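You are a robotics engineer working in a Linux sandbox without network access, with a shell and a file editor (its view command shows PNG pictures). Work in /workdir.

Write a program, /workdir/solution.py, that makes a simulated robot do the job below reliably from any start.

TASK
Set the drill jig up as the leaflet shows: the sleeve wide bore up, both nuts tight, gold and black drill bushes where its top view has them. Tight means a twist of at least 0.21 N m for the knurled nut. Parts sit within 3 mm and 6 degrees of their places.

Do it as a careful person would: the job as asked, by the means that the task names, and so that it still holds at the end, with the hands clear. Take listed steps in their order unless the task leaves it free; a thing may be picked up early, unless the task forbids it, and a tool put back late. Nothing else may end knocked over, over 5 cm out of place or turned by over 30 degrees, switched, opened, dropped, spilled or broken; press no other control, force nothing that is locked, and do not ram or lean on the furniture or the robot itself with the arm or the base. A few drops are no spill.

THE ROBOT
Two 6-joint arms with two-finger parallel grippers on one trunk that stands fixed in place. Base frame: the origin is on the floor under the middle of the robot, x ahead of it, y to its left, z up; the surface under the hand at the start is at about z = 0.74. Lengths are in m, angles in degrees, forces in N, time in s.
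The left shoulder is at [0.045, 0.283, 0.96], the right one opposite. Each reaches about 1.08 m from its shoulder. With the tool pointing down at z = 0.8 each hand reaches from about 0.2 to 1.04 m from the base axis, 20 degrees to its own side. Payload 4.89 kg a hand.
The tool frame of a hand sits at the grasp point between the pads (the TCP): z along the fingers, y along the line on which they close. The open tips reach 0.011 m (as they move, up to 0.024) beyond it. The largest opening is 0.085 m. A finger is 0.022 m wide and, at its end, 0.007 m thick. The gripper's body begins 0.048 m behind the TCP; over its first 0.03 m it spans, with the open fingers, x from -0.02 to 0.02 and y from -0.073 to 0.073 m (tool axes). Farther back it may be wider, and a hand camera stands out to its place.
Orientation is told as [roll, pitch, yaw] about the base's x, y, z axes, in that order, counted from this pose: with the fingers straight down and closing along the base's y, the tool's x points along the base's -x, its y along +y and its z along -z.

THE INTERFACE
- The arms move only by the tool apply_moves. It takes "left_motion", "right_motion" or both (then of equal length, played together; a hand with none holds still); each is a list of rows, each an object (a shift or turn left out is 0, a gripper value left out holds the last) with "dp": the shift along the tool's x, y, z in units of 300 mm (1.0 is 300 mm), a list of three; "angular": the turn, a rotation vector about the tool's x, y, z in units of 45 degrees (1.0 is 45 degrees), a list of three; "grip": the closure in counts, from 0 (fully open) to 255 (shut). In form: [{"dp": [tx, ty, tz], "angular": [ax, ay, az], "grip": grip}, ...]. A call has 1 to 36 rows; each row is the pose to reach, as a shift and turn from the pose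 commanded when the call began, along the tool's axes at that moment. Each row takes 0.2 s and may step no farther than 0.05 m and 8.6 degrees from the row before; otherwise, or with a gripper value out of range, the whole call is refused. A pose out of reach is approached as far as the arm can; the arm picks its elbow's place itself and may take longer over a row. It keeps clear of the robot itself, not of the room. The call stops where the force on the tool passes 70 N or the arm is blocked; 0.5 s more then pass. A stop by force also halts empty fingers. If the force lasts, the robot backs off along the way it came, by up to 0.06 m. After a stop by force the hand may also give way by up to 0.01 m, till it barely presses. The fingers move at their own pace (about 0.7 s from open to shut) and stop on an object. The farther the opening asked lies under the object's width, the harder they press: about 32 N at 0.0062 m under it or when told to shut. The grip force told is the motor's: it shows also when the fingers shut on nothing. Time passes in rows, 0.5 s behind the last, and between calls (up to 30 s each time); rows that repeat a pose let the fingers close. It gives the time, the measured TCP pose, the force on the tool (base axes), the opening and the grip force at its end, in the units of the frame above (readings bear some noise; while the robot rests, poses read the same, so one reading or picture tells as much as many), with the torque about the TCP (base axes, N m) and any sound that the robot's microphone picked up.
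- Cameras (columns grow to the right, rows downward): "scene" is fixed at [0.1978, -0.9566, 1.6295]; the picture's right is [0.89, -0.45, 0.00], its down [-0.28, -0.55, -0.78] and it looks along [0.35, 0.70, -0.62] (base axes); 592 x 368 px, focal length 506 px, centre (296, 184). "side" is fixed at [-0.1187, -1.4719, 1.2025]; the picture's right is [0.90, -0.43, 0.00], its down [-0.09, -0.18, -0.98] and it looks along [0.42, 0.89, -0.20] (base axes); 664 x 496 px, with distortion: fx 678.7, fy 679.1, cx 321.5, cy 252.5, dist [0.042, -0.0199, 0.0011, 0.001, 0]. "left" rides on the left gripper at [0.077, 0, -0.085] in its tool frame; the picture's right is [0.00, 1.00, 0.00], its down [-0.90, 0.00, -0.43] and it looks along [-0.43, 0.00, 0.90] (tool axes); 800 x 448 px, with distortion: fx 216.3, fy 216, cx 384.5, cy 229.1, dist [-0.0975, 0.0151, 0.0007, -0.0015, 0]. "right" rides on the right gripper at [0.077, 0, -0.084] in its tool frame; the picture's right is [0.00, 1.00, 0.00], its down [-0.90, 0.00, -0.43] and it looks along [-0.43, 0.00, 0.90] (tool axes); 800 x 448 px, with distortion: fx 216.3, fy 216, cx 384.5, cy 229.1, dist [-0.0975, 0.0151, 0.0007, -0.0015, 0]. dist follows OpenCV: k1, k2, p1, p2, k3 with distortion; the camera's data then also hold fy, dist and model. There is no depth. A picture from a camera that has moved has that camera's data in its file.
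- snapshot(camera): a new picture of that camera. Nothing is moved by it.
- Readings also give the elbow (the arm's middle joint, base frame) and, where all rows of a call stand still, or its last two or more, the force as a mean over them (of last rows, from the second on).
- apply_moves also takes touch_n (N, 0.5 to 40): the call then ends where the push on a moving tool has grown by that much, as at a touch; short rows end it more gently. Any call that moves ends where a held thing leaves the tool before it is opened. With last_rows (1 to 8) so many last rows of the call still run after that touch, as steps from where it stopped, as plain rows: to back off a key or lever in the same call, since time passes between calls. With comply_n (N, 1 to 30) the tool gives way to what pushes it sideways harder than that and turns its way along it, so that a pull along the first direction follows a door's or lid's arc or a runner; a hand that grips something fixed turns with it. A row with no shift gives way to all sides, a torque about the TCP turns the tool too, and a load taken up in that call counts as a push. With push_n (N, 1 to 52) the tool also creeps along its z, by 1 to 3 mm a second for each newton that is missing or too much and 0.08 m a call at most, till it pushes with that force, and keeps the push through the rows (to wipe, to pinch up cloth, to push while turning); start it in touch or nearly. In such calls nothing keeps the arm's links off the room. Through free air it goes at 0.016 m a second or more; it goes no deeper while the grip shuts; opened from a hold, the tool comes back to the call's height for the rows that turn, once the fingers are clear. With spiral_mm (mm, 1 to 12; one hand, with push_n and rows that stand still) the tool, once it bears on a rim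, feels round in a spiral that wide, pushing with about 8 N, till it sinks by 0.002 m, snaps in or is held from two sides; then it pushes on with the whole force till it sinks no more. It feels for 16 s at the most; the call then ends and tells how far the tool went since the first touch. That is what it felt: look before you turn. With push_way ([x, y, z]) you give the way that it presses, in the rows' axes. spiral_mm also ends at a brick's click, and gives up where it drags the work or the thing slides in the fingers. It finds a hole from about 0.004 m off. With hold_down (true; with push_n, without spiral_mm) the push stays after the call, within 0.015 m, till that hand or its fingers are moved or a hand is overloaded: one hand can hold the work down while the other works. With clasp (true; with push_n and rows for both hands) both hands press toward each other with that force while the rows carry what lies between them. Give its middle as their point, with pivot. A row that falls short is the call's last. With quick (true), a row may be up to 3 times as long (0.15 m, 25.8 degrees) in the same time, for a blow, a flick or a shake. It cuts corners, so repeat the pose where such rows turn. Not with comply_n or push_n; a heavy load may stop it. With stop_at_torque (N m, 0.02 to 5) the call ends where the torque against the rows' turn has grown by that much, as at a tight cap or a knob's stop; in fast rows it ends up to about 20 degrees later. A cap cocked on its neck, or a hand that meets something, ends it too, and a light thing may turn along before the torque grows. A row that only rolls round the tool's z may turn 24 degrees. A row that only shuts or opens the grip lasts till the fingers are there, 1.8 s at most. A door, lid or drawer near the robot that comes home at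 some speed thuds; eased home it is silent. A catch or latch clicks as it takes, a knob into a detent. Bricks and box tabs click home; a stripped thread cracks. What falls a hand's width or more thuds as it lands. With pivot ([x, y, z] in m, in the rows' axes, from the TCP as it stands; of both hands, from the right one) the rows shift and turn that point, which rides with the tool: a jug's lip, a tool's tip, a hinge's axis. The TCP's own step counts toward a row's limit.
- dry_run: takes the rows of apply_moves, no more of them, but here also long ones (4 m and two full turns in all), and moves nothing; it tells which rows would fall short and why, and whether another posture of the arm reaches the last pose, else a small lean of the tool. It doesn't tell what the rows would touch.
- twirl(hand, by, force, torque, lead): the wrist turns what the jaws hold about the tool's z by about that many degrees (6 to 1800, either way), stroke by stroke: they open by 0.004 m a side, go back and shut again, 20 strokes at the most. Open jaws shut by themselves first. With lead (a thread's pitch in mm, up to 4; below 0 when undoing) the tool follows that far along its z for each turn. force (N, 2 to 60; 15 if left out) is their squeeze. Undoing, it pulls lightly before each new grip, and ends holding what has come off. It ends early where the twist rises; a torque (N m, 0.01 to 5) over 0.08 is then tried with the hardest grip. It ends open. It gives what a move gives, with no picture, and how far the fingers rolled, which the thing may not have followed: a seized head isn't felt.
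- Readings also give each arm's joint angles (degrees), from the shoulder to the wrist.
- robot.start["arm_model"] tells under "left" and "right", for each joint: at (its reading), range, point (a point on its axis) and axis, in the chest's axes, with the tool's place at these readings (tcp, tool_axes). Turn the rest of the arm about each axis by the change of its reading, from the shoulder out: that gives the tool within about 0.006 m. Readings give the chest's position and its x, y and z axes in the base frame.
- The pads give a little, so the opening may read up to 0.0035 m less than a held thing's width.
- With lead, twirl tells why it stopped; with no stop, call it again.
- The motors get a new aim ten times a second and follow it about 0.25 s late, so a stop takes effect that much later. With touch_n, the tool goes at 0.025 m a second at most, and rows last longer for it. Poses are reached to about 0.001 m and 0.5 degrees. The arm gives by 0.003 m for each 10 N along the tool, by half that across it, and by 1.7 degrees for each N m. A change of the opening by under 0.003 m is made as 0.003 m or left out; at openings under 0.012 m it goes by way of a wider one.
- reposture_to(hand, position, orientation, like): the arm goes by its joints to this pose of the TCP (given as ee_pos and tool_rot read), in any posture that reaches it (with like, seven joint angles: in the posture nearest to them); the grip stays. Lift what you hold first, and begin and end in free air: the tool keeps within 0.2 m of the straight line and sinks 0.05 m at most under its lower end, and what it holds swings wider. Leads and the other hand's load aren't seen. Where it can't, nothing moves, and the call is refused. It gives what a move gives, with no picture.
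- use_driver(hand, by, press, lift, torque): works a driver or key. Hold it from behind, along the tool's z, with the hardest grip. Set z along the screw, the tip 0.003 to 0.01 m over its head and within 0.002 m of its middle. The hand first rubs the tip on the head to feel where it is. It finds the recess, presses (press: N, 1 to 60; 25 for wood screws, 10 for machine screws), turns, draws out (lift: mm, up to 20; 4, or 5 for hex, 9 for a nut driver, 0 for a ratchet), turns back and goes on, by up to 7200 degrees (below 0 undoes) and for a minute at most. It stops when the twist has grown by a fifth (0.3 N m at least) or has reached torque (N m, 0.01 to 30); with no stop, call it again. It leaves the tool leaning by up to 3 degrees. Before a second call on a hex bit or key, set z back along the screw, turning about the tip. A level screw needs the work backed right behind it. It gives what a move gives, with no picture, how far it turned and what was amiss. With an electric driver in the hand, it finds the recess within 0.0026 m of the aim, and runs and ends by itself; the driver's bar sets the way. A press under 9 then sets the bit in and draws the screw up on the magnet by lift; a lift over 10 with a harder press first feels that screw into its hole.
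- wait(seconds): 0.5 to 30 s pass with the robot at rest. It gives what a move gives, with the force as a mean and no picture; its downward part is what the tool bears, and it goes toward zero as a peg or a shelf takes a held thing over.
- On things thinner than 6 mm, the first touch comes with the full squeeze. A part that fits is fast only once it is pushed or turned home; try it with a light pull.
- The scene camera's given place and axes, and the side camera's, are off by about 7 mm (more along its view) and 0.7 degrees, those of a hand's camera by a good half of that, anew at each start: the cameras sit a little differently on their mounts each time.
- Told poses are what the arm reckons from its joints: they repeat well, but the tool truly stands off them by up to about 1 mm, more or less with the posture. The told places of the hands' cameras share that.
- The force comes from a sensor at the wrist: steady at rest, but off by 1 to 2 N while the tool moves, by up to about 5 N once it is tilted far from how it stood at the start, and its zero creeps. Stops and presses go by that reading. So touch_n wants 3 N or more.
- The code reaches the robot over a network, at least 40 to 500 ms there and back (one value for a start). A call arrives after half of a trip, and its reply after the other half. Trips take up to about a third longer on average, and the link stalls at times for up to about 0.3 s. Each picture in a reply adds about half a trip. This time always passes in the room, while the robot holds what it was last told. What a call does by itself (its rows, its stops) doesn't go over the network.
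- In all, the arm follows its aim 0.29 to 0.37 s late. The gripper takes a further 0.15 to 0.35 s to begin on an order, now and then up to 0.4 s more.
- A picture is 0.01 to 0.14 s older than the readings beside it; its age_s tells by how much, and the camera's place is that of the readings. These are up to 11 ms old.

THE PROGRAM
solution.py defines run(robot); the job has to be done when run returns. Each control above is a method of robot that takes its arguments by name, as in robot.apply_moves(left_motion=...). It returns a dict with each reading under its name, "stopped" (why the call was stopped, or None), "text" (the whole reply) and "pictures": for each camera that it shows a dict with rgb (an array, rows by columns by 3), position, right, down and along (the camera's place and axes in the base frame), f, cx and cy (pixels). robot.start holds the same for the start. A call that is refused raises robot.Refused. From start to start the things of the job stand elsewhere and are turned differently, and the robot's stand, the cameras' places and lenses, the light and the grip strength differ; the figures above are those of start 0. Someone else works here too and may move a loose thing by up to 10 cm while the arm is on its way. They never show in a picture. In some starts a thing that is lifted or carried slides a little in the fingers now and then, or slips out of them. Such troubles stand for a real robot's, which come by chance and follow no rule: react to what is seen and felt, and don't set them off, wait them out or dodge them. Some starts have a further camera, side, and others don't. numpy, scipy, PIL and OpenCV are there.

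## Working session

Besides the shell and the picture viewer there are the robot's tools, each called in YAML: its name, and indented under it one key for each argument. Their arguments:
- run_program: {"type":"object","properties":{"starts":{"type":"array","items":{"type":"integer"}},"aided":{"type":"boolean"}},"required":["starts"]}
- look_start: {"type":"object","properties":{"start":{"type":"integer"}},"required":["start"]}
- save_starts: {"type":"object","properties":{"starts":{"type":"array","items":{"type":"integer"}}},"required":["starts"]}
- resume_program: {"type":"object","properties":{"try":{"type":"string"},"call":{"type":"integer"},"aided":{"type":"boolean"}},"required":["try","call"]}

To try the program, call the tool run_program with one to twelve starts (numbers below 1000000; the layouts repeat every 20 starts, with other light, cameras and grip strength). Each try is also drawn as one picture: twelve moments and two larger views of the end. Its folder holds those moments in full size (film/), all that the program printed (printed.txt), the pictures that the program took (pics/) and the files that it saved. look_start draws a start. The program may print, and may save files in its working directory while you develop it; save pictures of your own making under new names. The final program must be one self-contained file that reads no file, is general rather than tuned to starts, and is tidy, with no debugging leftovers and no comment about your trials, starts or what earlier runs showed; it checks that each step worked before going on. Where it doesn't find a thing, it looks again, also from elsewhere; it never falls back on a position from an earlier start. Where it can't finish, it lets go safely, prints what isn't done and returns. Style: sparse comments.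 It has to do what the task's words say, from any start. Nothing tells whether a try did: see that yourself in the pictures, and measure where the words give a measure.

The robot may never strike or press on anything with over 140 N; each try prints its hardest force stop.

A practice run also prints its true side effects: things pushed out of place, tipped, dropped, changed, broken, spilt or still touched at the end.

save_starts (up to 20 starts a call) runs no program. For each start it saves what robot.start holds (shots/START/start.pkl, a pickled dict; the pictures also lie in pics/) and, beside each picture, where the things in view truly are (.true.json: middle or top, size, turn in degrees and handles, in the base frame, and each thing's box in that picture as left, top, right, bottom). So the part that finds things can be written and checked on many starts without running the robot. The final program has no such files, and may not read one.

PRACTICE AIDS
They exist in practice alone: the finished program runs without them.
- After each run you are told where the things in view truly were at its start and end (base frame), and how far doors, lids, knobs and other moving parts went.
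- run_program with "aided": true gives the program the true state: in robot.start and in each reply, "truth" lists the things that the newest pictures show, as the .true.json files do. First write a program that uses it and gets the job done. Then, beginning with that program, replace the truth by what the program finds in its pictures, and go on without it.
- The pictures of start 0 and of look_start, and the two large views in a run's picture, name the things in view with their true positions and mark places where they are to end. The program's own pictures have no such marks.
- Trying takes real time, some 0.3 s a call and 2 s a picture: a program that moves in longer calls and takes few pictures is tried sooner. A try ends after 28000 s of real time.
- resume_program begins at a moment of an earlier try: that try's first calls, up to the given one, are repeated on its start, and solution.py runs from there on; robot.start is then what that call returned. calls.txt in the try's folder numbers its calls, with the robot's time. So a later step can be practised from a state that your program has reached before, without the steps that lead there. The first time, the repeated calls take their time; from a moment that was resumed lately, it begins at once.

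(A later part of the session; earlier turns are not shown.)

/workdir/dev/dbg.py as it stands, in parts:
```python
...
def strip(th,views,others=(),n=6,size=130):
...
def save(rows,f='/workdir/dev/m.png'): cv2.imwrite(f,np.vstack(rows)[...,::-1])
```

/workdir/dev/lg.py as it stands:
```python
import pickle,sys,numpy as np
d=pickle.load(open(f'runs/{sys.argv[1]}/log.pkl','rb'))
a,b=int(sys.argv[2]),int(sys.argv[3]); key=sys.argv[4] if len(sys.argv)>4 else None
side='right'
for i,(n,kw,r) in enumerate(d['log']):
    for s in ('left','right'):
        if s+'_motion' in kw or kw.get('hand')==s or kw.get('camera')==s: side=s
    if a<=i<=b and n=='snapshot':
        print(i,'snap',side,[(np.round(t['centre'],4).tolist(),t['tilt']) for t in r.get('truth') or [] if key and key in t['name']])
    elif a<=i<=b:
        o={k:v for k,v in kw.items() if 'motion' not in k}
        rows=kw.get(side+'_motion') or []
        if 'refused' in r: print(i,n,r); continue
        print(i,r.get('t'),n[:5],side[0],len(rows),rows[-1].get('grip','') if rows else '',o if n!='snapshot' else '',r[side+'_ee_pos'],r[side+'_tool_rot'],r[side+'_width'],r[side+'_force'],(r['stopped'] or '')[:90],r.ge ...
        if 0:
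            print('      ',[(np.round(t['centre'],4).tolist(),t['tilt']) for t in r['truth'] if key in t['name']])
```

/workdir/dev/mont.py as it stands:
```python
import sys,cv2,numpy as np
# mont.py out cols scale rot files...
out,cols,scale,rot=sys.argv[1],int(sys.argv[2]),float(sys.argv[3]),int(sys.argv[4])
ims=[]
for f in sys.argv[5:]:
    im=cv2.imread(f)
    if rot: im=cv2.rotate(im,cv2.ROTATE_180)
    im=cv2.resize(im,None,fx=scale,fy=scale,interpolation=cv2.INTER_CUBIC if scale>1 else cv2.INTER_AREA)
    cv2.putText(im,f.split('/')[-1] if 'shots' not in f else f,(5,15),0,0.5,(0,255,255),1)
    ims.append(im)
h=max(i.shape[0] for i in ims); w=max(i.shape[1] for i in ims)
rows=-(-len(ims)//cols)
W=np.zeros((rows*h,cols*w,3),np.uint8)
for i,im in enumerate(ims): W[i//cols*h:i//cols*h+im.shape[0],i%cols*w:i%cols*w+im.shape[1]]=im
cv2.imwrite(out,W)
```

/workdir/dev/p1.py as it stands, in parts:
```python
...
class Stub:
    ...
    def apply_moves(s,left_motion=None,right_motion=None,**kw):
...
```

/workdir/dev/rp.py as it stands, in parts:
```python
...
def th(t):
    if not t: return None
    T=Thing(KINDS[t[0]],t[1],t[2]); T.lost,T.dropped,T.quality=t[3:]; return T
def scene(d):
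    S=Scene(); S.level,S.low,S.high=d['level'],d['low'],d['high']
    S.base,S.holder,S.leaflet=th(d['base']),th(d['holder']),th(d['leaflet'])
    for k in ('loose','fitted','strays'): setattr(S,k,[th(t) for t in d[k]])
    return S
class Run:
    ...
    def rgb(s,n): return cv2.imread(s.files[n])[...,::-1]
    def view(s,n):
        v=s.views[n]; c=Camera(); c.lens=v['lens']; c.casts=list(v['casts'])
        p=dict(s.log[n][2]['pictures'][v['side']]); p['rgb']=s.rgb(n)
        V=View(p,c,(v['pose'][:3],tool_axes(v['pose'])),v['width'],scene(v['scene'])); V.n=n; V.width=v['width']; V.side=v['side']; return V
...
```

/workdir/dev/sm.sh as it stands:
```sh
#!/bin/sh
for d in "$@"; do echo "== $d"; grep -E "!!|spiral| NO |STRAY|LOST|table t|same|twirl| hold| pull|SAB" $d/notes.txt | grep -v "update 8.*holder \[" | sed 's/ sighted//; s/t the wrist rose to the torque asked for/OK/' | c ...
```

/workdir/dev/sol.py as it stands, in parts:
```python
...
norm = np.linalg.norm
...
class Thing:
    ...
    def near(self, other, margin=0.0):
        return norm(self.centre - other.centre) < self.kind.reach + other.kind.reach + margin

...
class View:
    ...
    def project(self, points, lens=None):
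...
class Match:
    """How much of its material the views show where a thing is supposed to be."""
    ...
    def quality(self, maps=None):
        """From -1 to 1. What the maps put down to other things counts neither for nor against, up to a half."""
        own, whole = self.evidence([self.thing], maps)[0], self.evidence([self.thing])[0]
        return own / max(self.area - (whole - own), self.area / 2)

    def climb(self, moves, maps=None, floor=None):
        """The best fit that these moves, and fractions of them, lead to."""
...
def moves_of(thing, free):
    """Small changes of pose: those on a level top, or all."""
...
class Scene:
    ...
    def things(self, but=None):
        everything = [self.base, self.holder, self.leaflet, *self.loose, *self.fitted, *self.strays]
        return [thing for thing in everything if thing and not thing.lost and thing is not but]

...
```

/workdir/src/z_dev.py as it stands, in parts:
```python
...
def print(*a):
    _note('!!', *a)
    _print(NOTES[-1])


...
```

run_program:
  starts: [9,2,6,8,10]
  aided: true

```text
start 9: the program ran to its end; ended at 1155 s after 445 calls; force stops 0; side effects: none; picture: runs/010_start9/film.png
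truly, at the start (base frame, m): undrilled steel sleeve middle [0.524, 0.398, 0.757], turned -77.0 degrees; jig plate middle [0.745, 0.367, 0.747], turned -153.0 degrees; guide pillar middle [0.772, -0.143, 0.779], turned -87.0 degrees; spacer middle [0.616, 0.531, 0.757], turned -152.0 degrees; thick washer middle [0.777, -0.225, 0.77], turned -87.0 degrees; guide pillar middle [0.774, -0.183, 0.779], turned -87.0 degrees; spacer middle [0.547, 0.238, 0.757], turned 144.0 degrees; thick washer middle [0.779, -0.265, 0.77], turned -87.0 degrees; drill bush middle [0.632, -0.18, 0.753], turned -147.0 degrees; drill bush middle [0.554, 0.041, 0.753], turned -168.0 degrees; drill bush middle [0.805, 0.034, 0.753], turned -143.0 degrees; drill bush middle [0.589, -0.305, 0.753], turned 88.0 degrees; knurled nut middle [0.546, 0.123, 0.75], turned 77.0 degrees; knurled nut middle [0.547, -0.137, 0.75], turned -84.0 degrees; drill jig base middle [0.687, 0.11, 0.784], turned -90.0 degrees; jig parts holder middle [0.753, -0.204, 0.754], turned -87.0 degrees
truly, at the end (base frame, m): undrilled steel sleeve middle [0.687, 0.111, 0.781], turned -77.0 degrees; jig plate middle [0.688, 0.11, 0.806], turned -90.0 degrees; guide pillar middle [0.687, 0.027, 0.782], turned -87.0 degrees; spacer middle [0.687, 0.162, 0.781], turned 179.0 degrees; thick washer middle [0.686, 0.058, 0.815], turned -12.0 degrees; guide pillar middle [0.688, 0.193, 0.782], turned -87.0 degrees; spacer middle [0.687, 0.058, 0.781], turned 115.0 degrees; thick washer middle [0.687, 0.162, 0.815], turned -11.0 degrees; drill bush middle [0.706, 0.091, 0.812], turned -147.0 degrees; drill bush middle [0.669, 0.129, 0.812], turned -169.0 degrees; drill bush middle [0.668, 0.091, 0.812], turned -143.0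 degrees; drill bush middle [0.707, 0.129, 0.812], turned 73.0 degrees; knurled nut middle [0.687, 0.058, 0.826], turned 52.0 degrees; knurled nut middle [0.687, 0.162, 0.826], turned -97.0 degrees
#445 1155s end

start 2: the program ran to its end; ended at 1054 s after 403 calls; force stops 0; side effects: none; picture: runs/010_start2/film.png
truly, at the start (base frame, m): undrilled steel sleeve middle [0.341, 0.293, 0.757], turned 110.0 degrees; jig plate middle [0.573, 0.369, 0.747], turned 153.0 degrees; guide pillar middle [0.504, -0.203, 0.779], turned -123.0 degrees; spacer middle [0.451, 0.168, 0.757], turned -40.0 degrees; thick washer middle [0.461, -0.272, 0.77], turned -123.0 degrees; guide pillar middle [0.483, -0.236, 0.779], turned -123.0 degrees; spacer middle [0.33, 0.096, 0.757], turned 88.0 degrees; thick washer middle [0.439, -0.306, 0.77], turned -123.0 degrees; drill bush middle [0.647, -0.077, 0.753], turned -139.0 degrees; drill bush middle [0.678, -0.262, 0.753], turned 136.0 degrees; drill bush middle [0.649, 0.008, 0.753], turned -49.0 degrees; drill bush middle [0.357, -0.05, 0.753], turned 32.0 degrees; knurled nut middle [0.382, -0.003, 0.75], turned 168.0 degrees; knurled nut middle [0.355, -0.421, 0.75], turned -146.0 degrees; drill jig base middle [0.487, 0.01, 0.784], turned -90.0 degrees; jig parts holder middle [0.453, -0.241, 0.754], turned -123.0 degrees
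truly, at the end (base frame, m): undrilled steel sleeve middle [0.486, 0.01, 0.781], turned 110.0 degrees; jig plate middle [0.488, 0.01, 0.806], turned 90.0 degrees; guide pillar middle [0.487, -0.073, 0.782], turned -123.0 degrees; spacer middle [0.486, 0.063, 0.781], turned -15.0 degrees; thick washer middle [0.488, -0.042, 0.815], turned -174.0 degrees; guide pillar middle [0.487, 0.093, 0.782], turned -124.0 degrees; spacer middle [0.486, -0.042, 0.781], turned 58.0 degrees; thick washer middle [0.487, 0.062, 0.815], turned -169.0 degrees; drill bush middle [0.468, 0.029, 0.812], turned -139.0 degrees; drill bush middle [0.506, -0.009, 0.812], turned 136.0 degrees; drill bush middle [0.507, 0.029, 0.812], turned -64.0 degrees; drill bush middle [0.468, -0.009, 0.812], turned 32.0 degrees; knurled nut middle [0.487, -0.042, 0.826], turned 141.0 degrees; knurled nut middle [0.487, 0.062, 0.826], turned -163.0 degrees
#148 282s !! Trying again: the spacer slipped from the fingers.
#403 1054s end

start 6: the program ran to its end; ended at 1532 s after 521 calls; force stops 0; side effects: none; picture: runs/010_start6/film.png
truly, at the start (base frame, m): undrilled steel sleeve middle [0.305, 0.216, 0.757], turned -83.0 degrees; jig plate middle [0.473, 0.458, 0.747], turned 34.0 degrees; guide pillar middle [0.537, -0.092, 0.779], turned -76.0 degrees; spacer middle [0.529, 0.207, 0.757], turned 82.0 degrees; thick washer middle [0.557, -0.172, 0.77], turned -76.0 degrees; guide pillar middle [0.546, -0.131, 0.779], turned -76.0 degrees; spacer middle [0.288, 0.11, 0.757], turned 71.0 degrees; thick washer middle [0.567, -0.211, 0.77], turned -76.0 degrees; drill bush middle [0.336, -0.064, 0.753], turned 143.0 degrees; drill bush middle [0.537, -0.025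, 0.753], turned 5.0 degrees; drill bush middle [0.536, 0.07, 0.753], turned 129.0 degrees; drill bush middle [0.282, 0.024, 0.753], turned 81.0 degrees; knurled nut middle [0.399, -0.214, 0.75], turned -69.0 degrees; knurled nut middle [0.341, -0.176, 0.75], turned -87.0 degrees; leaflet middle [0.724, -0.019, 0.873], turned -87.0 degrees; jig parts holder middle [0.529, -0.156, 0.754], turned -76.0 degrees
truly, at the end (base frame, m): undrilled steel sleeve middle [0.437, 0.06, 0.781], turned -84.0 degrees; jig plate middle [0.437, 0.06, 0.806], turned 89.0 degrees; guide pillar middle [0.436, -0.023, 0.782], turned -78.0 degrees; spacer middle [0.437, 0.112, 0.781], turned 112.0 degrees; thick washer middle [0.437, 0.008, 0.815], turned -17.0 degrees; guide pillar middle [0.438, 0.143, 0.782], turned -79.0 degrees; spacer middle [0.437, 0.008, 0.781], turned 101.0 degrees; thick washer middle [0.437, 0.111, 0.815], turned -18.0 degrees; drill bush middle [0.456, 0.041, 0.812], turned 145.0 degrees; drill bush middle [0.418, 0.08, 0.812], turned 20.0 degrees; drill bush middle [0.417, 0.042, 0.812], turned 99.0 degrees; drill bush middle [0.456, 0.079, 0.812], turned 66.0 degrees; knurled nut middle [0.437, 0.008, 0.826], turned -94.0 degrees; knurled nut middle [0.437, 0.112, 0.826], turned -121.0 degrees
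#232 539s !! Trying again: the nut slipped from the fingers.
#247 575s !! Trying again: the nut is no longer where it was.
#261 614s !! Trying again: the nut is no longer where it was.
#274 653s !! Trying again: the nut is no longer where it was.
#288 693s !! Trying again: the nut is no longer where it was.
#302 734s !! Trying again: the nut is no longer where it was.
#315 773s !! Trying again: the nut is no longer where it was.
#521 1532s end

start 8: the program ran to its end; ended at 1164 s after 396 calls; force stops 0; side effects: none; picture: runs/010_start8/film.png
truly, at the start (base frame, m): undrilled steel sleeve middle [0.521, 0.071, 0.757], turned -108.0 degrees; jig plate middle [0.602, 0.366, 0.747], turned -99.0 degrees; guide pillar middle [0.692, -0.25, 0.779], turned -90.0 degrees; spacer middle [0.745, 0.041, 0.757], turned -51.0 degrees; thick washer middle [0.693, -0.332, 0.77], turned -90.0 degrees; guide pillar middle [0.692, -0.29, 0.779], turned -90.0 degrees; spacer middle [0.48, 0.374, 0.757], turned 1.0 degrees; thick washer middle [0.693, -0.372, 0.77], turned -90.0 degrees; drill bush middle [0.874, -0.36, 0.753], turned -16.0 degrees; drill bush middle [0.767, -0.039, 0.753], turned -69.0 degrees; drill bush middle [0.545, -0.178, 0.753], turned 64.0 degrees; drill bush middle [0.762, -0.132, 0.753], turned -94.0 degrees; knurled nut middle [0.456, -0.067, 0.75], turned -55.0 degrees; knurled nut middle [0.536, -0.336, 0.75], turned -154.0 degrees; jig parts holder middle [0.67, -0.31, 0.754], turned -90.0 degrees; drill jig base middle [0.637, -0.04, 0.784], turned -90.0 degrees
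truly, at the end (base frame, m): undrilled steel sleeve middle [0.637, -0.04, 0.781], turned -108.0 degrees; jig plate middle [0.637, -0.04, 0.806], turned -90.0 degrees; guide pillar middle [0.637, -0.123, 0.782], turned -90.0 degrees; spacer middle [0.636, -0.092, 0.781], turned -21.0 degrees; thick washer middle [0.637, -0.092, 0.815], turned -16.0 degrees; guide pillar middle [0.637, 0.043, 0.782], turned -90.0 degrees; spacer middle [0.637, 0.013, 0.781], turned 30.0 degrees; thick washer middle [0.637, 0.012, 0.815], turned -176.0 degrees; drill bush middle [0.656, -0.059, 0.812], turned -17.0 degrees; drill bush middle [0.618, -0.021, 0.812], turned -69.0 degrees; drill bush middle [0.618, -0.059, 0.812], turned 64.0 degrees; drill bush middle [0.656, -0.021, 0.812], turned -108.0 degrees; knurled nut middle [0.637, -0.092, 0.826], turned -82.0 degrees; knurled nut middle [0.637, 0.012, 0.826], turned -168.0 degrees
#396 1164s end

start 10: the program ran to its end; ended at 1184 s after 395 calls; force stops 0; side effects: none; picture: runs/010_start10/film.png
truly, at the start (base frame, m): undrilled steel sleeve middle [0.464, 0.159, 0.757], turned 115.0 degrees; jig plate middle [0.59, 0.371, 0.747], turned 101.0 degrees; guide pillar middle [0.692, -0.192, 0.779], turned -81.0 degrees; spacer middle [0.715, 0.181, 0.757], turned 143.0 degrees; thick washer middle [0.706, -0.273, 0.77], turned -81.0 degrees; guide pillar middle [0.699, -0.231, 0.779], turned -81.0 degrees; spacer middle [0.682, 0.083, 0.757], turned -137.0 degrees; thick washer middle [0.712, -0.312, 0.77], turned -81.0 degrees; drill bush middle [0.483, -0.283, 0.753], turned 8.0 degrees; drill bush middle [0.581, -0.318, 0.753], turned -13.0 degrees; drill bush middle [0.393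, -0.09, 0.753], turned 117.0 degrees; drill bush middle [0.404, -0.4, 0.753], turned 56.0 degrees; knurled nut middle [0.592, -0.397, 0.75], turned 157.0 degrees; knurled nut middle [0.447, -0.061, 0.75], turned -39.0 degrees; jig parts holder middle [0.68, -0.255, 0.754], turned -81.0 degrees; drill jig base middle [0.587, -0.04, 0.784], turned -90.0 degrees
truly, at the end (base frame, m): undrilled steel sleeve middle [0.587, -0.039, 0.781], turned 114.0 degrees; jig plate middle [0.587, -0.039, 0.806], turned 90.0 degrees; guide pillar middle [0.587, -0.123, 0.782], turned -80.0 degrees; spacer middle [0.587, 0.013, 0.781], turned 172.0 degrees; thick washer middle [0.587, -0.092, 0.815], turned -23.0 degrees; guide pillar middle [0.587, 0.043, 0.782], turned -81.0 degrees; spacer middle [0.587, -0.091, 0.781], turned -106.0 degrees; thick washer middle [0.587, 0.013, 0.815], turned -23.0 degrees; drill bush middle [0.568, -0.021, 0.812], turned 8.0 degrees; drill bush middle [0.606, -0.059, 0.812], turned -12.0 degrees; drill bush middle [0.568, -0.058, 0.812], turned 117.0 degrees; drill bush middle [0.606, -0.02, 0.812], turned 40.0 degrees; knurled nut middle [0.587, 0.012, 0.826], turned 140.0 degrees; knurled nut middle [0.587, -0.092, 0.826], turned -67.0 degrees
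#395 1184s end
```

```bash
cd /workdir && W=190 dev/sm.sh runs/010_start{9,2,6,8,10}
```

```text
== runs/010_start9
#50 109s update 7 4.8s holder [0.752, -0.205, 0.75] t0 q0.00; sleeve [0.523, 0.4, 0.757] t0 q0.75; pillar [0.774, -0.185, 0.779] t0 q0.82; pillar [0.773, -0.145, 0.779] t0 q0.76; spacer [0.6
#173 354s  hold err[-0.2, 0.4, -0.4] tilt0/0 [0.0, 0.0, 0.0]
#272 670s  pull 20.9 2 2 12 9 9 13 15 17 17 21 22 23 22 19 16 14 12 7 7 13 17 24 19 18 14 15 11 7 15 22 22 0
#289 703s  pull 20.8 1 -3 14 20 23 19 17 14 14 8 11 17 23 26 21 2
#290 705s  twirl (1080.0, 0.8519, '') (910.0, 0.8494, '') (128.0, 0.8496, 'OK') (0.0, 0.8494, 't the wrist rose to the torque asked for')
#325 931s  pull 20.5 -1 0 17 21 24 16 -1
#326 933s  twirl (1030.0, 0.8532, '') (900.0, 0.8506, '') (227.0, 0.8506, 'OK')
#351 969s  pull 21.0 -1 -3 6 13 19 17 15 12 13 4 4 14 20 24 18 -1
#352 971s  twirl
== runs/010_start2
#58 116s update 2 0.4s  STRAY nut [0.849, -0.192, 0.749]
#80 158s update 2 0.3s  STRAY nut [0.849, -0.192, 0.749]
#99 191s update 2 0.3s  STRAY nut [0.849, -0.192, 0.749]
#119 230s update 2 0.2s  STRAY nut [0.849, -0.192, 0.749]
#139 268s update 2 0.2s  STRAY nut [0.849, -0.192, 0.749]
#148 282s !! Trying again: the spacer slipped from the fingers.
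#155 294s update 2 0.2s spacer [0.451, 0.167, 0.757] t0 q0.90 STRAY nut [0.849, -0.192, 0.749]
#174 330s update 2 0.2s  STRAY nut [0.849, -0.192, 0.749]
#184 348s  hold err[-0.2, 0.6, 4.3] tilt0/0 [-0.7, -0.5, -4.5]
#197 372s update 2 0.3s  STRAY nut [0.849, -0.192, 0.749]
#216 404s update 2 0.3s  STRAY nut [0.849, -0.192, 0.749]
#232 435s update 2 0.3s  STRAY nut [0.849, -0.192, 0.749]
#261 643s  pull 36.3 2 -2 15 18 23 18 22 24 29 30 32 37 0
#262 644s  twirl (1050.0, 0.8519, '') (900.0, 0.85, '') (199.0, 0.85, 'OK')
#270 661s update 2 0.2s  STRAY nut [0.849, -0.192, 0.749]
#294 864s  pull 36.0 4 7 23 22 28 30 30 36 2
#295 866s  twirl (1080.0, 0.8528, '') (910.0, 0.8507, '') (126.0, 0.8502, 'OK')
#310 893s  pull 35.7 4 -2 24 28 38 4
#311 894s  twirl
#317 906s update 2 0.2s  STRAY nut [0.849, -0.192, 0.749]
#335 937s update 2 0.2s  STRAY nut [0.849, -0.192, 0.749]
#357 974s update 2 0.3s  STRAY nut [0.849, -0.192, 0.749]
#378 1010s update 2 0.2s  STRAY nut [0.849, -0.192, 0.749]
== runs/010_start6
#168 388s  hold err[-0.1, -1.4, -1.1] tilt0/0 [0.0, 0.0, 0.0]
#171 413s  insert touch[0.4, 0.1, 5.0] spiral[0.9, -0.5, 4.3]
#232 539s !! Trying again: the nut slipped from the fingers.
#243 559s PLAN nut q0.91 err[0.7, -0.2, -0.8] tilt90/90 left [-0.0, -40.0, 78.1] [-0.0, 50.0, 60.0] table t0
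#247 575s  nut NO err[0.7, -0.2, -0.8] tilt90/90
#247 575s !! Trying again: the nut is no longer where it was.
#256 597s PLAN nut q0.91 err[0.7, 0.1, -0.8] tilt90/90 left [-0.0, -40.0, 76.7] [-0.0, 50.0, 60.0] table t0
#261 614s  nut NO err[0.7, 0.1, -0.8] tilt90/90
#261 614s !! Trying again: the nut is no longer where it was.
#270 636s PLAN nut q0.92 err[1.1, -0.6, -0.8] tilt90/90 left [-0.0, -40.0, 73.8] [-0.0, 50.0, 60.0] table t0
#274 653s  nut NO err[1.1, -0.6, -0.8] tilt90/90
#274 653s !! Trying again: the nut is no longer where it was.
#283 675s PLAN nut q0.90 err[0.7, 0.1, -0.8] tilt90/90 left [-0.0, -40.0, 76.7] [-0.0, 50.0, 60.0] table t0
#288 693s  nut NO err[0.7, 0.1, -0.8] tilt90/90
#288 693s !! Trying again: the nut is no longer where it was.
#297 715s update 2 0.3s gold bush LOST
#297 715s PLAN nut q0.86 err[0.7, -0.6, -0.8] tilt90/90 left [-0.0, -40.0, 76.7] [-0.0, 50.0, 60.0] table t0
#302 734s  nut NO err[0.7, -0.6, -0.8] tilt90/90
#302 734s !! Trying again: the nut is no longer where it was.
#311 756s PLAN nut q0.88 err[0.7, -0.6, -0.8] tilt90/90 left [-0.0, -40.0, 76.7] [-0.0, 50.0, 60.0] table t0
#315 773s  nut NO err[0.7, -0.6, -0.8] tilt90/90
#315 773s !! Trying again: the nut is no longer where it was.
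#324 795s PLAN nut q0.91 err[-0.0, -0.2, -0.8] tilt90/90 left [-0.0, -40.0, 75.3] [-0.0, 50.0, 60.0] table t0
#329 813s  nut same err[-0.0, -0.2, -0.8] tilt90/90
#370 1062s  pull 33.0 2 2 16 20 21 26 25 34 2
#371 1064s  twirl (1030.0, 0.8516, '') (900.0, 0.8497, '') (229.0, 0.8495, 'OK')
#408 1290s  pull 32.2 0 6 18 15 20 25 26 31 31 32 -1
#409 1292s  twirl (1080.0, 0.8516, '') (910.0, 0.8493, '') (130.0, 0.8492, 'OK')
#424 1324s  pull 32.7 3 9 32 28 23 0
#425 1326s  twirl
#443 1365s  insert touch[-0.3, 0.0, 14.3] spiral[-0.3, 2.5, 0.8]
#467 1418s  insert touch[0.4, -0.1, 13.8] spiral[0.0, 1.1, 0.1]
== runs/010_start8
#174 395s  hold err[0.6, -0.2, 0.6] tilt0/0 [0.0, 0.0, 0.0]
#252 713s  pull 41.2 0 0 10 13 15 19 26 23 27 34 -2
#253 715s  twirl (1020.0, 0.8531, '') (900.0, 0.8515, '') (253.0, 0.8514, 'OK')
#291 948s  pull 41.8 -2 -2 13 10 19 16 21 25 23 31 -1
#292 950s  twirl (1030.0, 0.8519, '') (900.0, 0.8504, '') (228.0, 0.8506, 'OK')
#307 981s  pull 42.0 -2 -14 19 25 38 0
#308 983s  twirl
#312 988s update 2 0.5s  STRAY spacer [0.613, -0.093, 0.775]
#331 1026s update 2 0.3s  STRAY spacer [0.613, -0.093, 0.775]
#351 1068s update 2 0.1s  STRAY spacer [0.613, -0.093, 0.775]
#372 1111s update 2 0.2s  STRAY spacer [0.613, -0.093, 0.775]
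== runs/010_start10
#171 397s  hold err[-0.3, 0.9, -0.6] tilt0/0 [0.0, 0.0, 0.0]
#254 726s  pull 35.6 2 1 13 22 25 24 24 23 21 12 16 23 32 33 39 1
#255 728s  twirl (1030.0, 0.8534, '') (900.0, 0.851, '') (226.0, 0.8512, 'OK')
#290 961s  pull 36.3 2 1 18 20 26 24 32 30 29 27 23 1
#291 963s  twirl (1010.0, 0.8511, '') (900.0, 0.8488, '') (226.0, 0.8481, 'OK')
#309 999s  pull 35.9 2 6 20 17 21 32 34 1
#310 1001s  twirl
```

```bash
cd /workdir && cp solution.py dev/sol_dev_backup.py && python3 dev/lg.py 010_start9 287 290 | cut -c1-150; cat > solution.py <<'E'
import numpy as np
def run(robot):
    s='right'
    def nut():
        r=robot.snapshot(camera=s)
        c=[t for t in r['truth'] if t['name']=='knurled nut' and t['centre'][2]>0.8]
        return c[0] if c else None
    def ang():
        t=nut()
        return t and {k:v for k,v in t.items() if 'turn' in k or 'yaw' in k}
    def mv(rows, **k):
        return robot.apply_moves(**{s+'_motion':rows}, **k)
    def roll(by, n, **k):
        return mv([{'angular':[0,0,by/45*(i+1)/n]} for i in range(n)], **k)
    tz=lambda r: round(100*r[s+'_torque'][2])
    print(nut())
    for n in (12,6,3,3):
        mv([{'grip':120}]); roll(-70,4); mv([{'grip':255}]); r=roll(70,n)
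        print('stroke',n,tz(r),r[s+'_force'],r['stopped'],ang())
    mv([{'grip':120}]); mv([{'grip':255}])
    out=[]
    for k in range(16):
        r=roll(-4,1); out.append((tz(r),*(ang() or {}).values()))
    print('undo',out)
    out=[]
    for k in range(24):
        r=roll(3,1); out.append((tz(r),*(ang() or {}).values()))
    print('redo',out)
E
```

```text
287 700.4 apply l 1  {} [0.687, 0.0583, 0.8492] [-0.1, -0.2, -29.5] 0.0297 [-0.5, 0.4, 0.8]   
288 701.4 apply l 1  {} [0.687, 0.0583, 0.8492] [0.0, -0.2, -32.0] 0.0297 [-0.5, 0.2, 1.0]   
289 703.0 apply l 1 129 {} [0.687, 0.0583, 0.8492] [0.0, -0.2, -32.5] 0.042 [-0.1, 0.1, 1.1]   
290 704.8 apply l 5  {} [0.687, 0.0583, 0.889] [0.0, -0.2, -32.5] 0.042 [-0.2, 0.4, 0.5]   
```

```bash
cd /workdir && sed -i "s/s='right'/s='left'/" solution.py
```

```text
(no output)
```

resume_program:
  try: "010_start9"
  call: 289
  aided: true

```text
start 9: the program ran to its end; ended at 783 s after 103 calls; force stops 0; side effects: dj nut0 is still touched; picture: runs/011_start9/film.png
truly, at the start (base frame, m): undrilled steel sleeve middle [0.524, 0.398, 0.757], turned -77.0 degrees; jig plate middle [0.745, 0.367, 0.747], turned -153.0 degrees; guide pillar middle [0.772, -0.143, 0.779], turned -87.0 degrees; spacer middle [0.616, 0.531, 0.757], turned -152.0 degrees; thick washer middle [0.777, -0.225, 0.77], turned -87.0 degrees; guide pillar middle [0.774, -0.183, 0.779], turned -87.0 degrees; spacer middle [0.547, 0.238, 0.757], turned 144.0 degrees; thick washer middle [0.779, -0.265, 0.77], turned -87.0 degrees; drill bush middle [0.632, -0.18, 0.753], turned -147.0 degrees; drill bush middle [0.554, 0.041, 0.753], turned -168.0 degrees; drill bush middle [0.805, 0.034, 0.753], turned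 -143.0 degrees; drill bush middle [0.589, -0.305, 0.753], turned 88.0 degrees; knurled nut middle [0.546, 0.123, 0.75], turned 77.0 degrees; knurled nut middle [0.547, -0.137, 0.75], turned -84.0 degrees; drill jig base middle [0.687, 0.11, 0.784], turned -90.0 degrees; jig parts holder middle [0.753, -0.204, 0.754], turned -87.0 degrees
truly, at the end (base frame, m): undrilled steel sleeve middle [0.687, 0.111, 0.782], turned -77.0 degrees; jig plate middle [0.688, 0.11, 0.806], turned -90.0 degrees; guide pillar middle [0.687, 0.027, 0.782], turned -88.0 degrees; spacer middle [0.687, 0.162, 0.781], turned 178.0 degrees; thick washer middle [0.686, 0.058, 0.815], turned -12.0 degrees; guide pillar middle [0.688, 0.193, 0.782], turned -88.0 degrees; spacer middle [0.687, 0.058, 0.781], turned 114.0 degrees; thick washer middle [0.687, 0.162, 0.815], turned -11.0 degrees; drill bush middle [0.632, -0.18, 0.753], turned -147.0 degrees; drill bush middle [0.554, 0.041, 0.753], turned -168.0 degrees; drill bush middle [0.805, 0.034, 0.753], turned -143.0 degrees; drill bush middle [0.589, -0.305, 0.753], turned 88.0 degrees; knurled nut middle [0.687, 0.058, 0.826], turned 50.0 degrees; knurled nut middle [0.547, -0.137, 0.75], turned -84.0 degrees; drill jig base middle [0.687, 0.11, 0.784], turned -90.0 degrees; leaflet middle [0.951, 0.027, 0.873], turned -95.0 degrees
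{'name': 'knurled nut', 'centre': [0.687, 0.058, 0.826], 'size': [0.03, 0.03, 0.019], 'yaw': 53.0, 'tilt': 0, 'foot_top_z': [0.817, 0.836]}
stroke 12 19 [-1.1, 0.5, 1.3] None {'yaw': 52.0}
stroke 6 24 [-0.3, 0.2, 1.4] None {'yaw': 52.0}
stroke 3 25 [-0.9, -0.1, 1.2] None {'yaw': 51.0}
stroke 3 25 [-0.4, -0.2, 0.7] None {'yaw': 49.0}
undo [(-12, 49.0), (-23, 50.0), (-11, 50.0), (-12, 50.0), (-8, 50.0), (-10, 50.0), (-18, 51.0), (-19, 51.0), (-16, 51.0), (-11, 51.0), (-7, 52.0), (-3, 52.0), (-12, 52.0), (-24, 52.0), (-14, 52.0), (-10, 53.0)]
redo [(14, 53.0), (11, 53.0), (8, 53.0), (15, 52.0), (22, 52.0), (26, 52.0), (18, 52.0), (17, 52.0), (13, 52.0), (10, 52.0), (4, 52.0), (12, 52.0), (19, 51.0), (27, 51.0), (19, 51.0), (16, 51.0), (12, 51.0), (10, 51.0), (12, 51.0), (20, 51.0), (26, 51.0), (20, 50.0), (19, 50.0), (16, 50.0)]
```

```bash
cd /workdir && cat dev/rp.py dev/t2.py dev/dbg.py
```

```text
import sys; sys.path.insert(0,'/workdir/dev')
from sol import *
import sol,pickle,glob,os
KINDS={k.name:k for k in vars(sol).values() if isinstance(k,Kind)}
def th(t):
    if not t: return None
    T=Thing(KINDS[t[0]],t[1],t[2]); T.lost,T.dropped,T.quality=t[3:]; return T
def scene(d):
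    S=Scene(); S.level,S.low,S.high=d['level'],d['low'],d['high']
    S.base,S.holder,S.leaflet=th(d['base']),th(d['holder']),th(d['leaflet'])
    for k in ('loose','fitted','strays'): setattr(S,k,[th(t) for t in d[k]])
    return S
class Run:
    def __init__(s,name):
        s.name=name; d=pickle.load(open(f'/workdir/runs/{name}/log.pkl','rb')); s.log,s.ev,s.views=d['log'],d['ev'],d['views']
        fs=sorted([f for f in glob.glob(f'/workdir/runs/{name}/pics/*.png') if not os.path.basename(f).startswith('000_')],key=lambda f:int(os.path.basename(f).split('_')[0]))
        ns=[i for i,e in enumerate(s.log) if e[0]=='snapshot']
        s.files=dict(zip(ns[::-1],fs[::-1]))
    def rgb(s,n): return cv2.imread(s.files[n])[...,::-1]
    def view(s,n):
        v=s.views[n]; c=Camera(); c.lens=v['lens']; c.casts=list(v['casts'])
        p=dict(s.log[n][2]['pictures'][v['side']]); p['rgb']=s.rgb(n)
        V=View(p,c,(v['pose'][:3],tool_axes(v['pose'])),v['width'],scene(v['scene'])); V.n=n; V.width=v['width']; V.side=v['side']; return V
    def truth(s,n): return s.log[n][2].get('truth') or []
if __name__=='__main__':
    R=Run(sys.argv[1]); os.system(f'python3 /workdir/dev/mont.py /workdir/dev/m.png {sys.argv[2]} {sys.argv[3]} 0 '+' '.join(R.files[int(n)] for n in sys.argv[4:]))
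from rp import *
from dbg import strip,save
rows=[]
for name in sys.argv[1:]:
    R=Run(name)
    for e in R.ev:
        if e[0]!='sighted': continue
        T=th(e[2]); S=scene(e[4]); v=R.view(e[1])
        others=[o for o in S.things() if o.near(T,.05) and norm(o.centre-T.centre)>1e-6]
        m=Match(T,[v],others); fit,share=fit_edges(T,[v],ON_TOP,(4,2,1.5),others)
        if T.kind in (BLACK_BUSH,SLEEVE) or share<.7 or m.quality()<.6:
            print(name,e[1],T.kind.name,'seat' if T.centre[2]>.78 else 'table',f'q{m.quality():.2f} looks{m.looks:.2f} share{share:.2f}',np.round((fit.centre-T.centre)*1e3,1))
            if T.kind is BLACK_BUSH and T.centre[2]>.78 or T.kind is SLEEVE: rows.append(strip(fit,[v],others,1,200))
rows+=[rows[0]*0]*(-len(rows)%4)
save([np.hstack(rows[i:i+4]) for i in range(0,len(rows),4)])
from sol import *
def strip(th,views,others=(),n=6,size=130):
    out=[]
    vs=sorted([v for v in views if v.sample(v.clear,th.centre[None])[0]>.1],key=lambda v:norm(v.pose()[0]-th.centre))[:n]
    for v in vs:
        c=v.project(th.centre[None])[0]; h=max(14,1.5*np.abs(v.project(th.skin)-c).max()); k=size/(2*h)
        M=np.array([[k,0,size/2-k*c[0]],[0,k,size/2-k*c[1]]])
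        a=cv2.warpAffine(v.rgb,M,(size,size),flags=cv2.INTER_CUBIC).clip(0,255).astype(np.uint8)
        b=np.dstack([(cv2.warpAffine(v.maps[th.kind.material],M,(size,size))+1)*110]*3).astype(np.uint8)
        m=Match(th,[v],others)
        for _,p,w in m.samples:
            for q in (v.project(th.world(p))-c)*k+size/2:
                if 0<=q[0]<size-1 and 0<=q[1]<size-1: b[int(round(q[1])),int(round(q[0]))]=(255,0,0)
        for q in (v.project(th.world(th.kind.outline[0]))-c)*k+size/2:
            if 0<=q[0]<size-1 and 0<=q[1]<size-1: a[int(round(q[1])),int(round(q[0]))]=(0,255,255)
        cv2.putText(b,f'{m.quality():.2f}',(2,10),0,.35,(0,255,0)); cv2.putText(a,th.kind.name,(2,10),0,.35,(0,255,0))
        out+=[a,b]
    out+=[np.zeros((size,size,3),np.uint8)]*(2*n-len(out))
    return np.hstack(out)
def save(rows,f='/workdir/dev/m.png'): cv2.imwrite(f,np.vstack(rows)[...,::-1])
```

```bash
cd /workdir/dev && cat > t8.py <<'E'
from rp import *
from dbg import strip,save
rows=[]
for name in sys.argv[1:]:
    R=Run(name)
    for e in R.ev:
        if e[0]!='sighted': continue
        T=th(e[2]); S=scene(e[4])
        if T.tilt<10: continue
        v=R.view(e[1])
        others=[o for o in S.things() if o.near(T,.05) and norm(o.centre-T.centre)>1e-6]
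        m=Match(T,[v],others); c=m.climb(moves_of(T,False))
        print(name,e[1],T.kind.name,f'q{m.quality():.2f} looks{m.looks:.2f} area{m.area:.0f}', f'climb {c.quality():.2f}',np.round((c.thing.centre-T.centre)*1e3,1))
        rows.append(strip(T,[v],others,1,200))
rows+=[rows[0]*0]*(-len(rows)%4)
save([np.hstack(rows[i:i+4]) for i in range(0,len(rows),4)])
E
python3 t8.py 010_start6 007_start15 008_start17 008_start3 007_start0 007_start1 007_start14 008_start5 008_start7; cp m.png m2.png; python3 rp.py 010_start6 1 1 247
```

```text
010_start6 247 nut q0.08 looks0.80 area11 climb 0.41 [-2.2 -2.6  0. ]
010_start6 261 nut q0.15 looks0.80 area11 climb 0.40 [-1.5 -3.   0. ]
010_start6 274 nut q-0.05 looks0.80 area10 climb 0.32 [-2.6 -3.8  0. ]
010_start6 288 nut q0.10 looks0.80 area11 climb 0.43 [-2.2 -3.4  0. ]
010_start6 302 nut q0.15 looks0.80 area11 climb 0.42 [-1.9 -3.4  0. ]
010_start6 315 nut q0.12 looks0.80 area11 climb 0.40 [-2.2 -3.   0. ]
010_start6 329 nut q0.24 looks0.80 area11 climb 0.37 [-1.5 -3.   0. ]
007_start15 324 gold bush q0.91 looks0.60 area267 climb 0.98 [-0.8  0.8  0. ]
007_start15 343 gold bush q0.78 looks0.85 area49 climb 0.78 [0. 0. 0.]
008_start17 316 gold bush q0.90 looks0.86 area55 climb 0.90 [0. 0. 0.]
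008_start3 425 gold bush q0.68 looks0.73 area318 climb 0.97 [-2.6 -4.1  0. ]
008_start3 443 gold bush q0.42 looks0.75 area362 climb 0.83 [-3.  -4.9  0. ]
007_start1 311 black bush q0.95 looks0.72 area325 climb 0.96 [-0.4  0.4  0. ]
007_start1 328 black bush q0.82 looks0.86 area57 climb 0.85 [-0.8  0.8  0. ]
```

View /workdir/dev/m2.png

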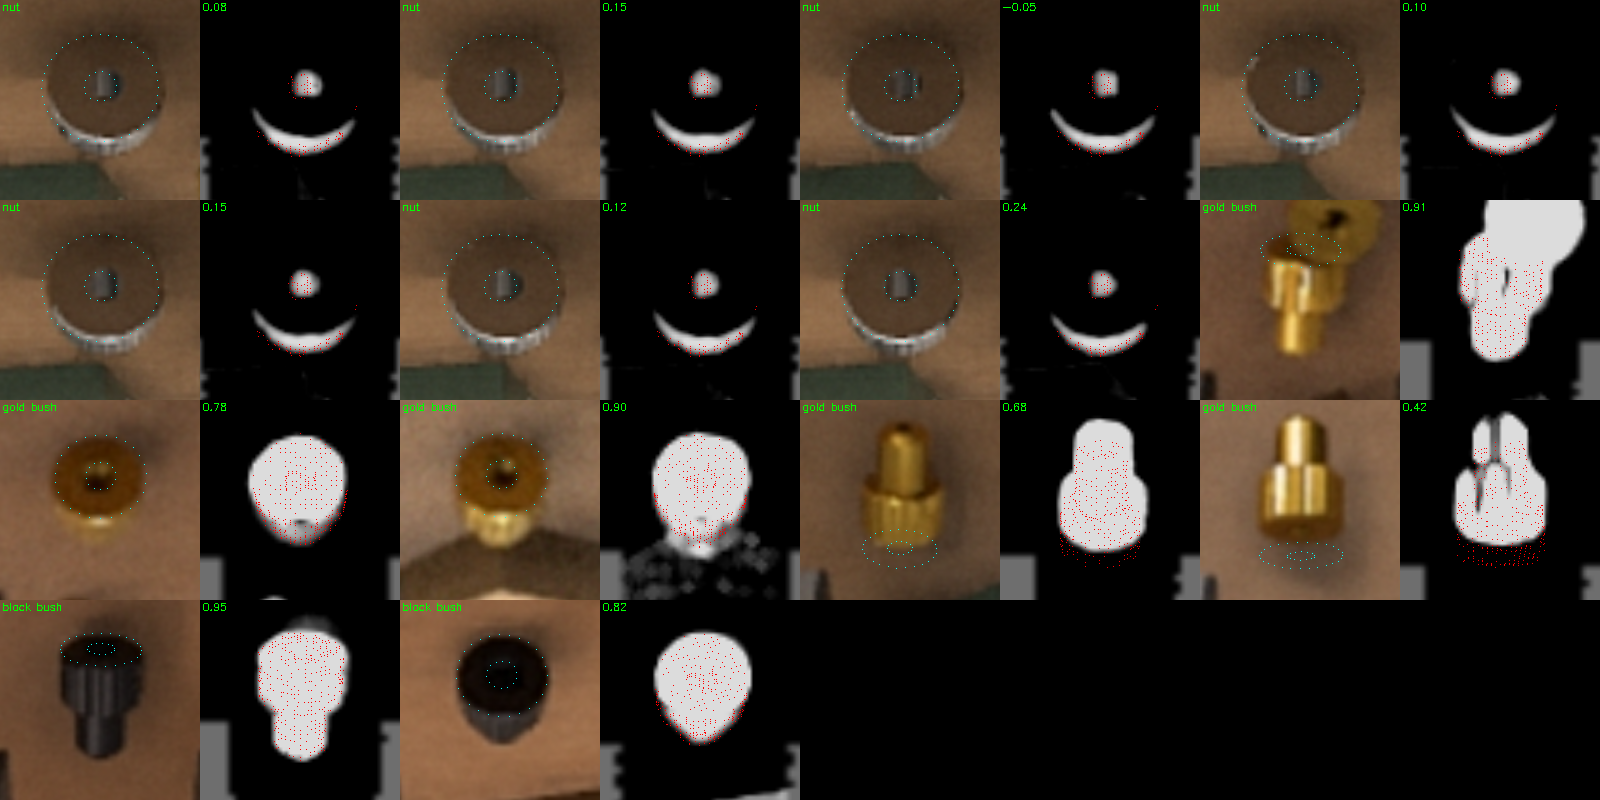

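View /workdir/dev/m.png

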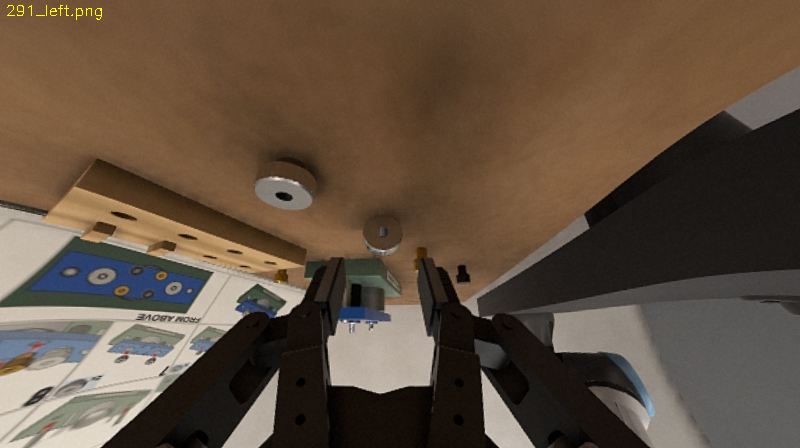

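```bash
cd /workdir/dev && python3 - <<'E'
from rp import *
from dbg import strip,save
R=Run('010_start2')
e=[e for e in R.ev if e[0]=='update'][0]
S=scene(e[6]); print(S.low,S.high,S.leaflet.centre,[(s.kind.name,s.centre,s.tilt,s.quality) for s in S.strays])
vs=[R.view(n) for n in e[1]]
ims=[]
for v in vs:
    c=v.project(S.strays[0].centre[None])[0]
    a=v.rgb.astype(np.uint8).copy(); cv2.circle(a,tuple(int(x) for x in c),12,(255,0,0),1); ims.append(a)
save([np.hstack(ims[:2]),np.hstack(ims[2:4])])
E
```

```text
[ 0.25088489 -0.58587797] [0.84688489 0.60612203] [0.71358965 0.01812203 0.73972718] [('nut', array([ 0.84925989, -0.19175297,  0.74922718]), np.float64(0.0), np.float64(0.82029757905175))]
```

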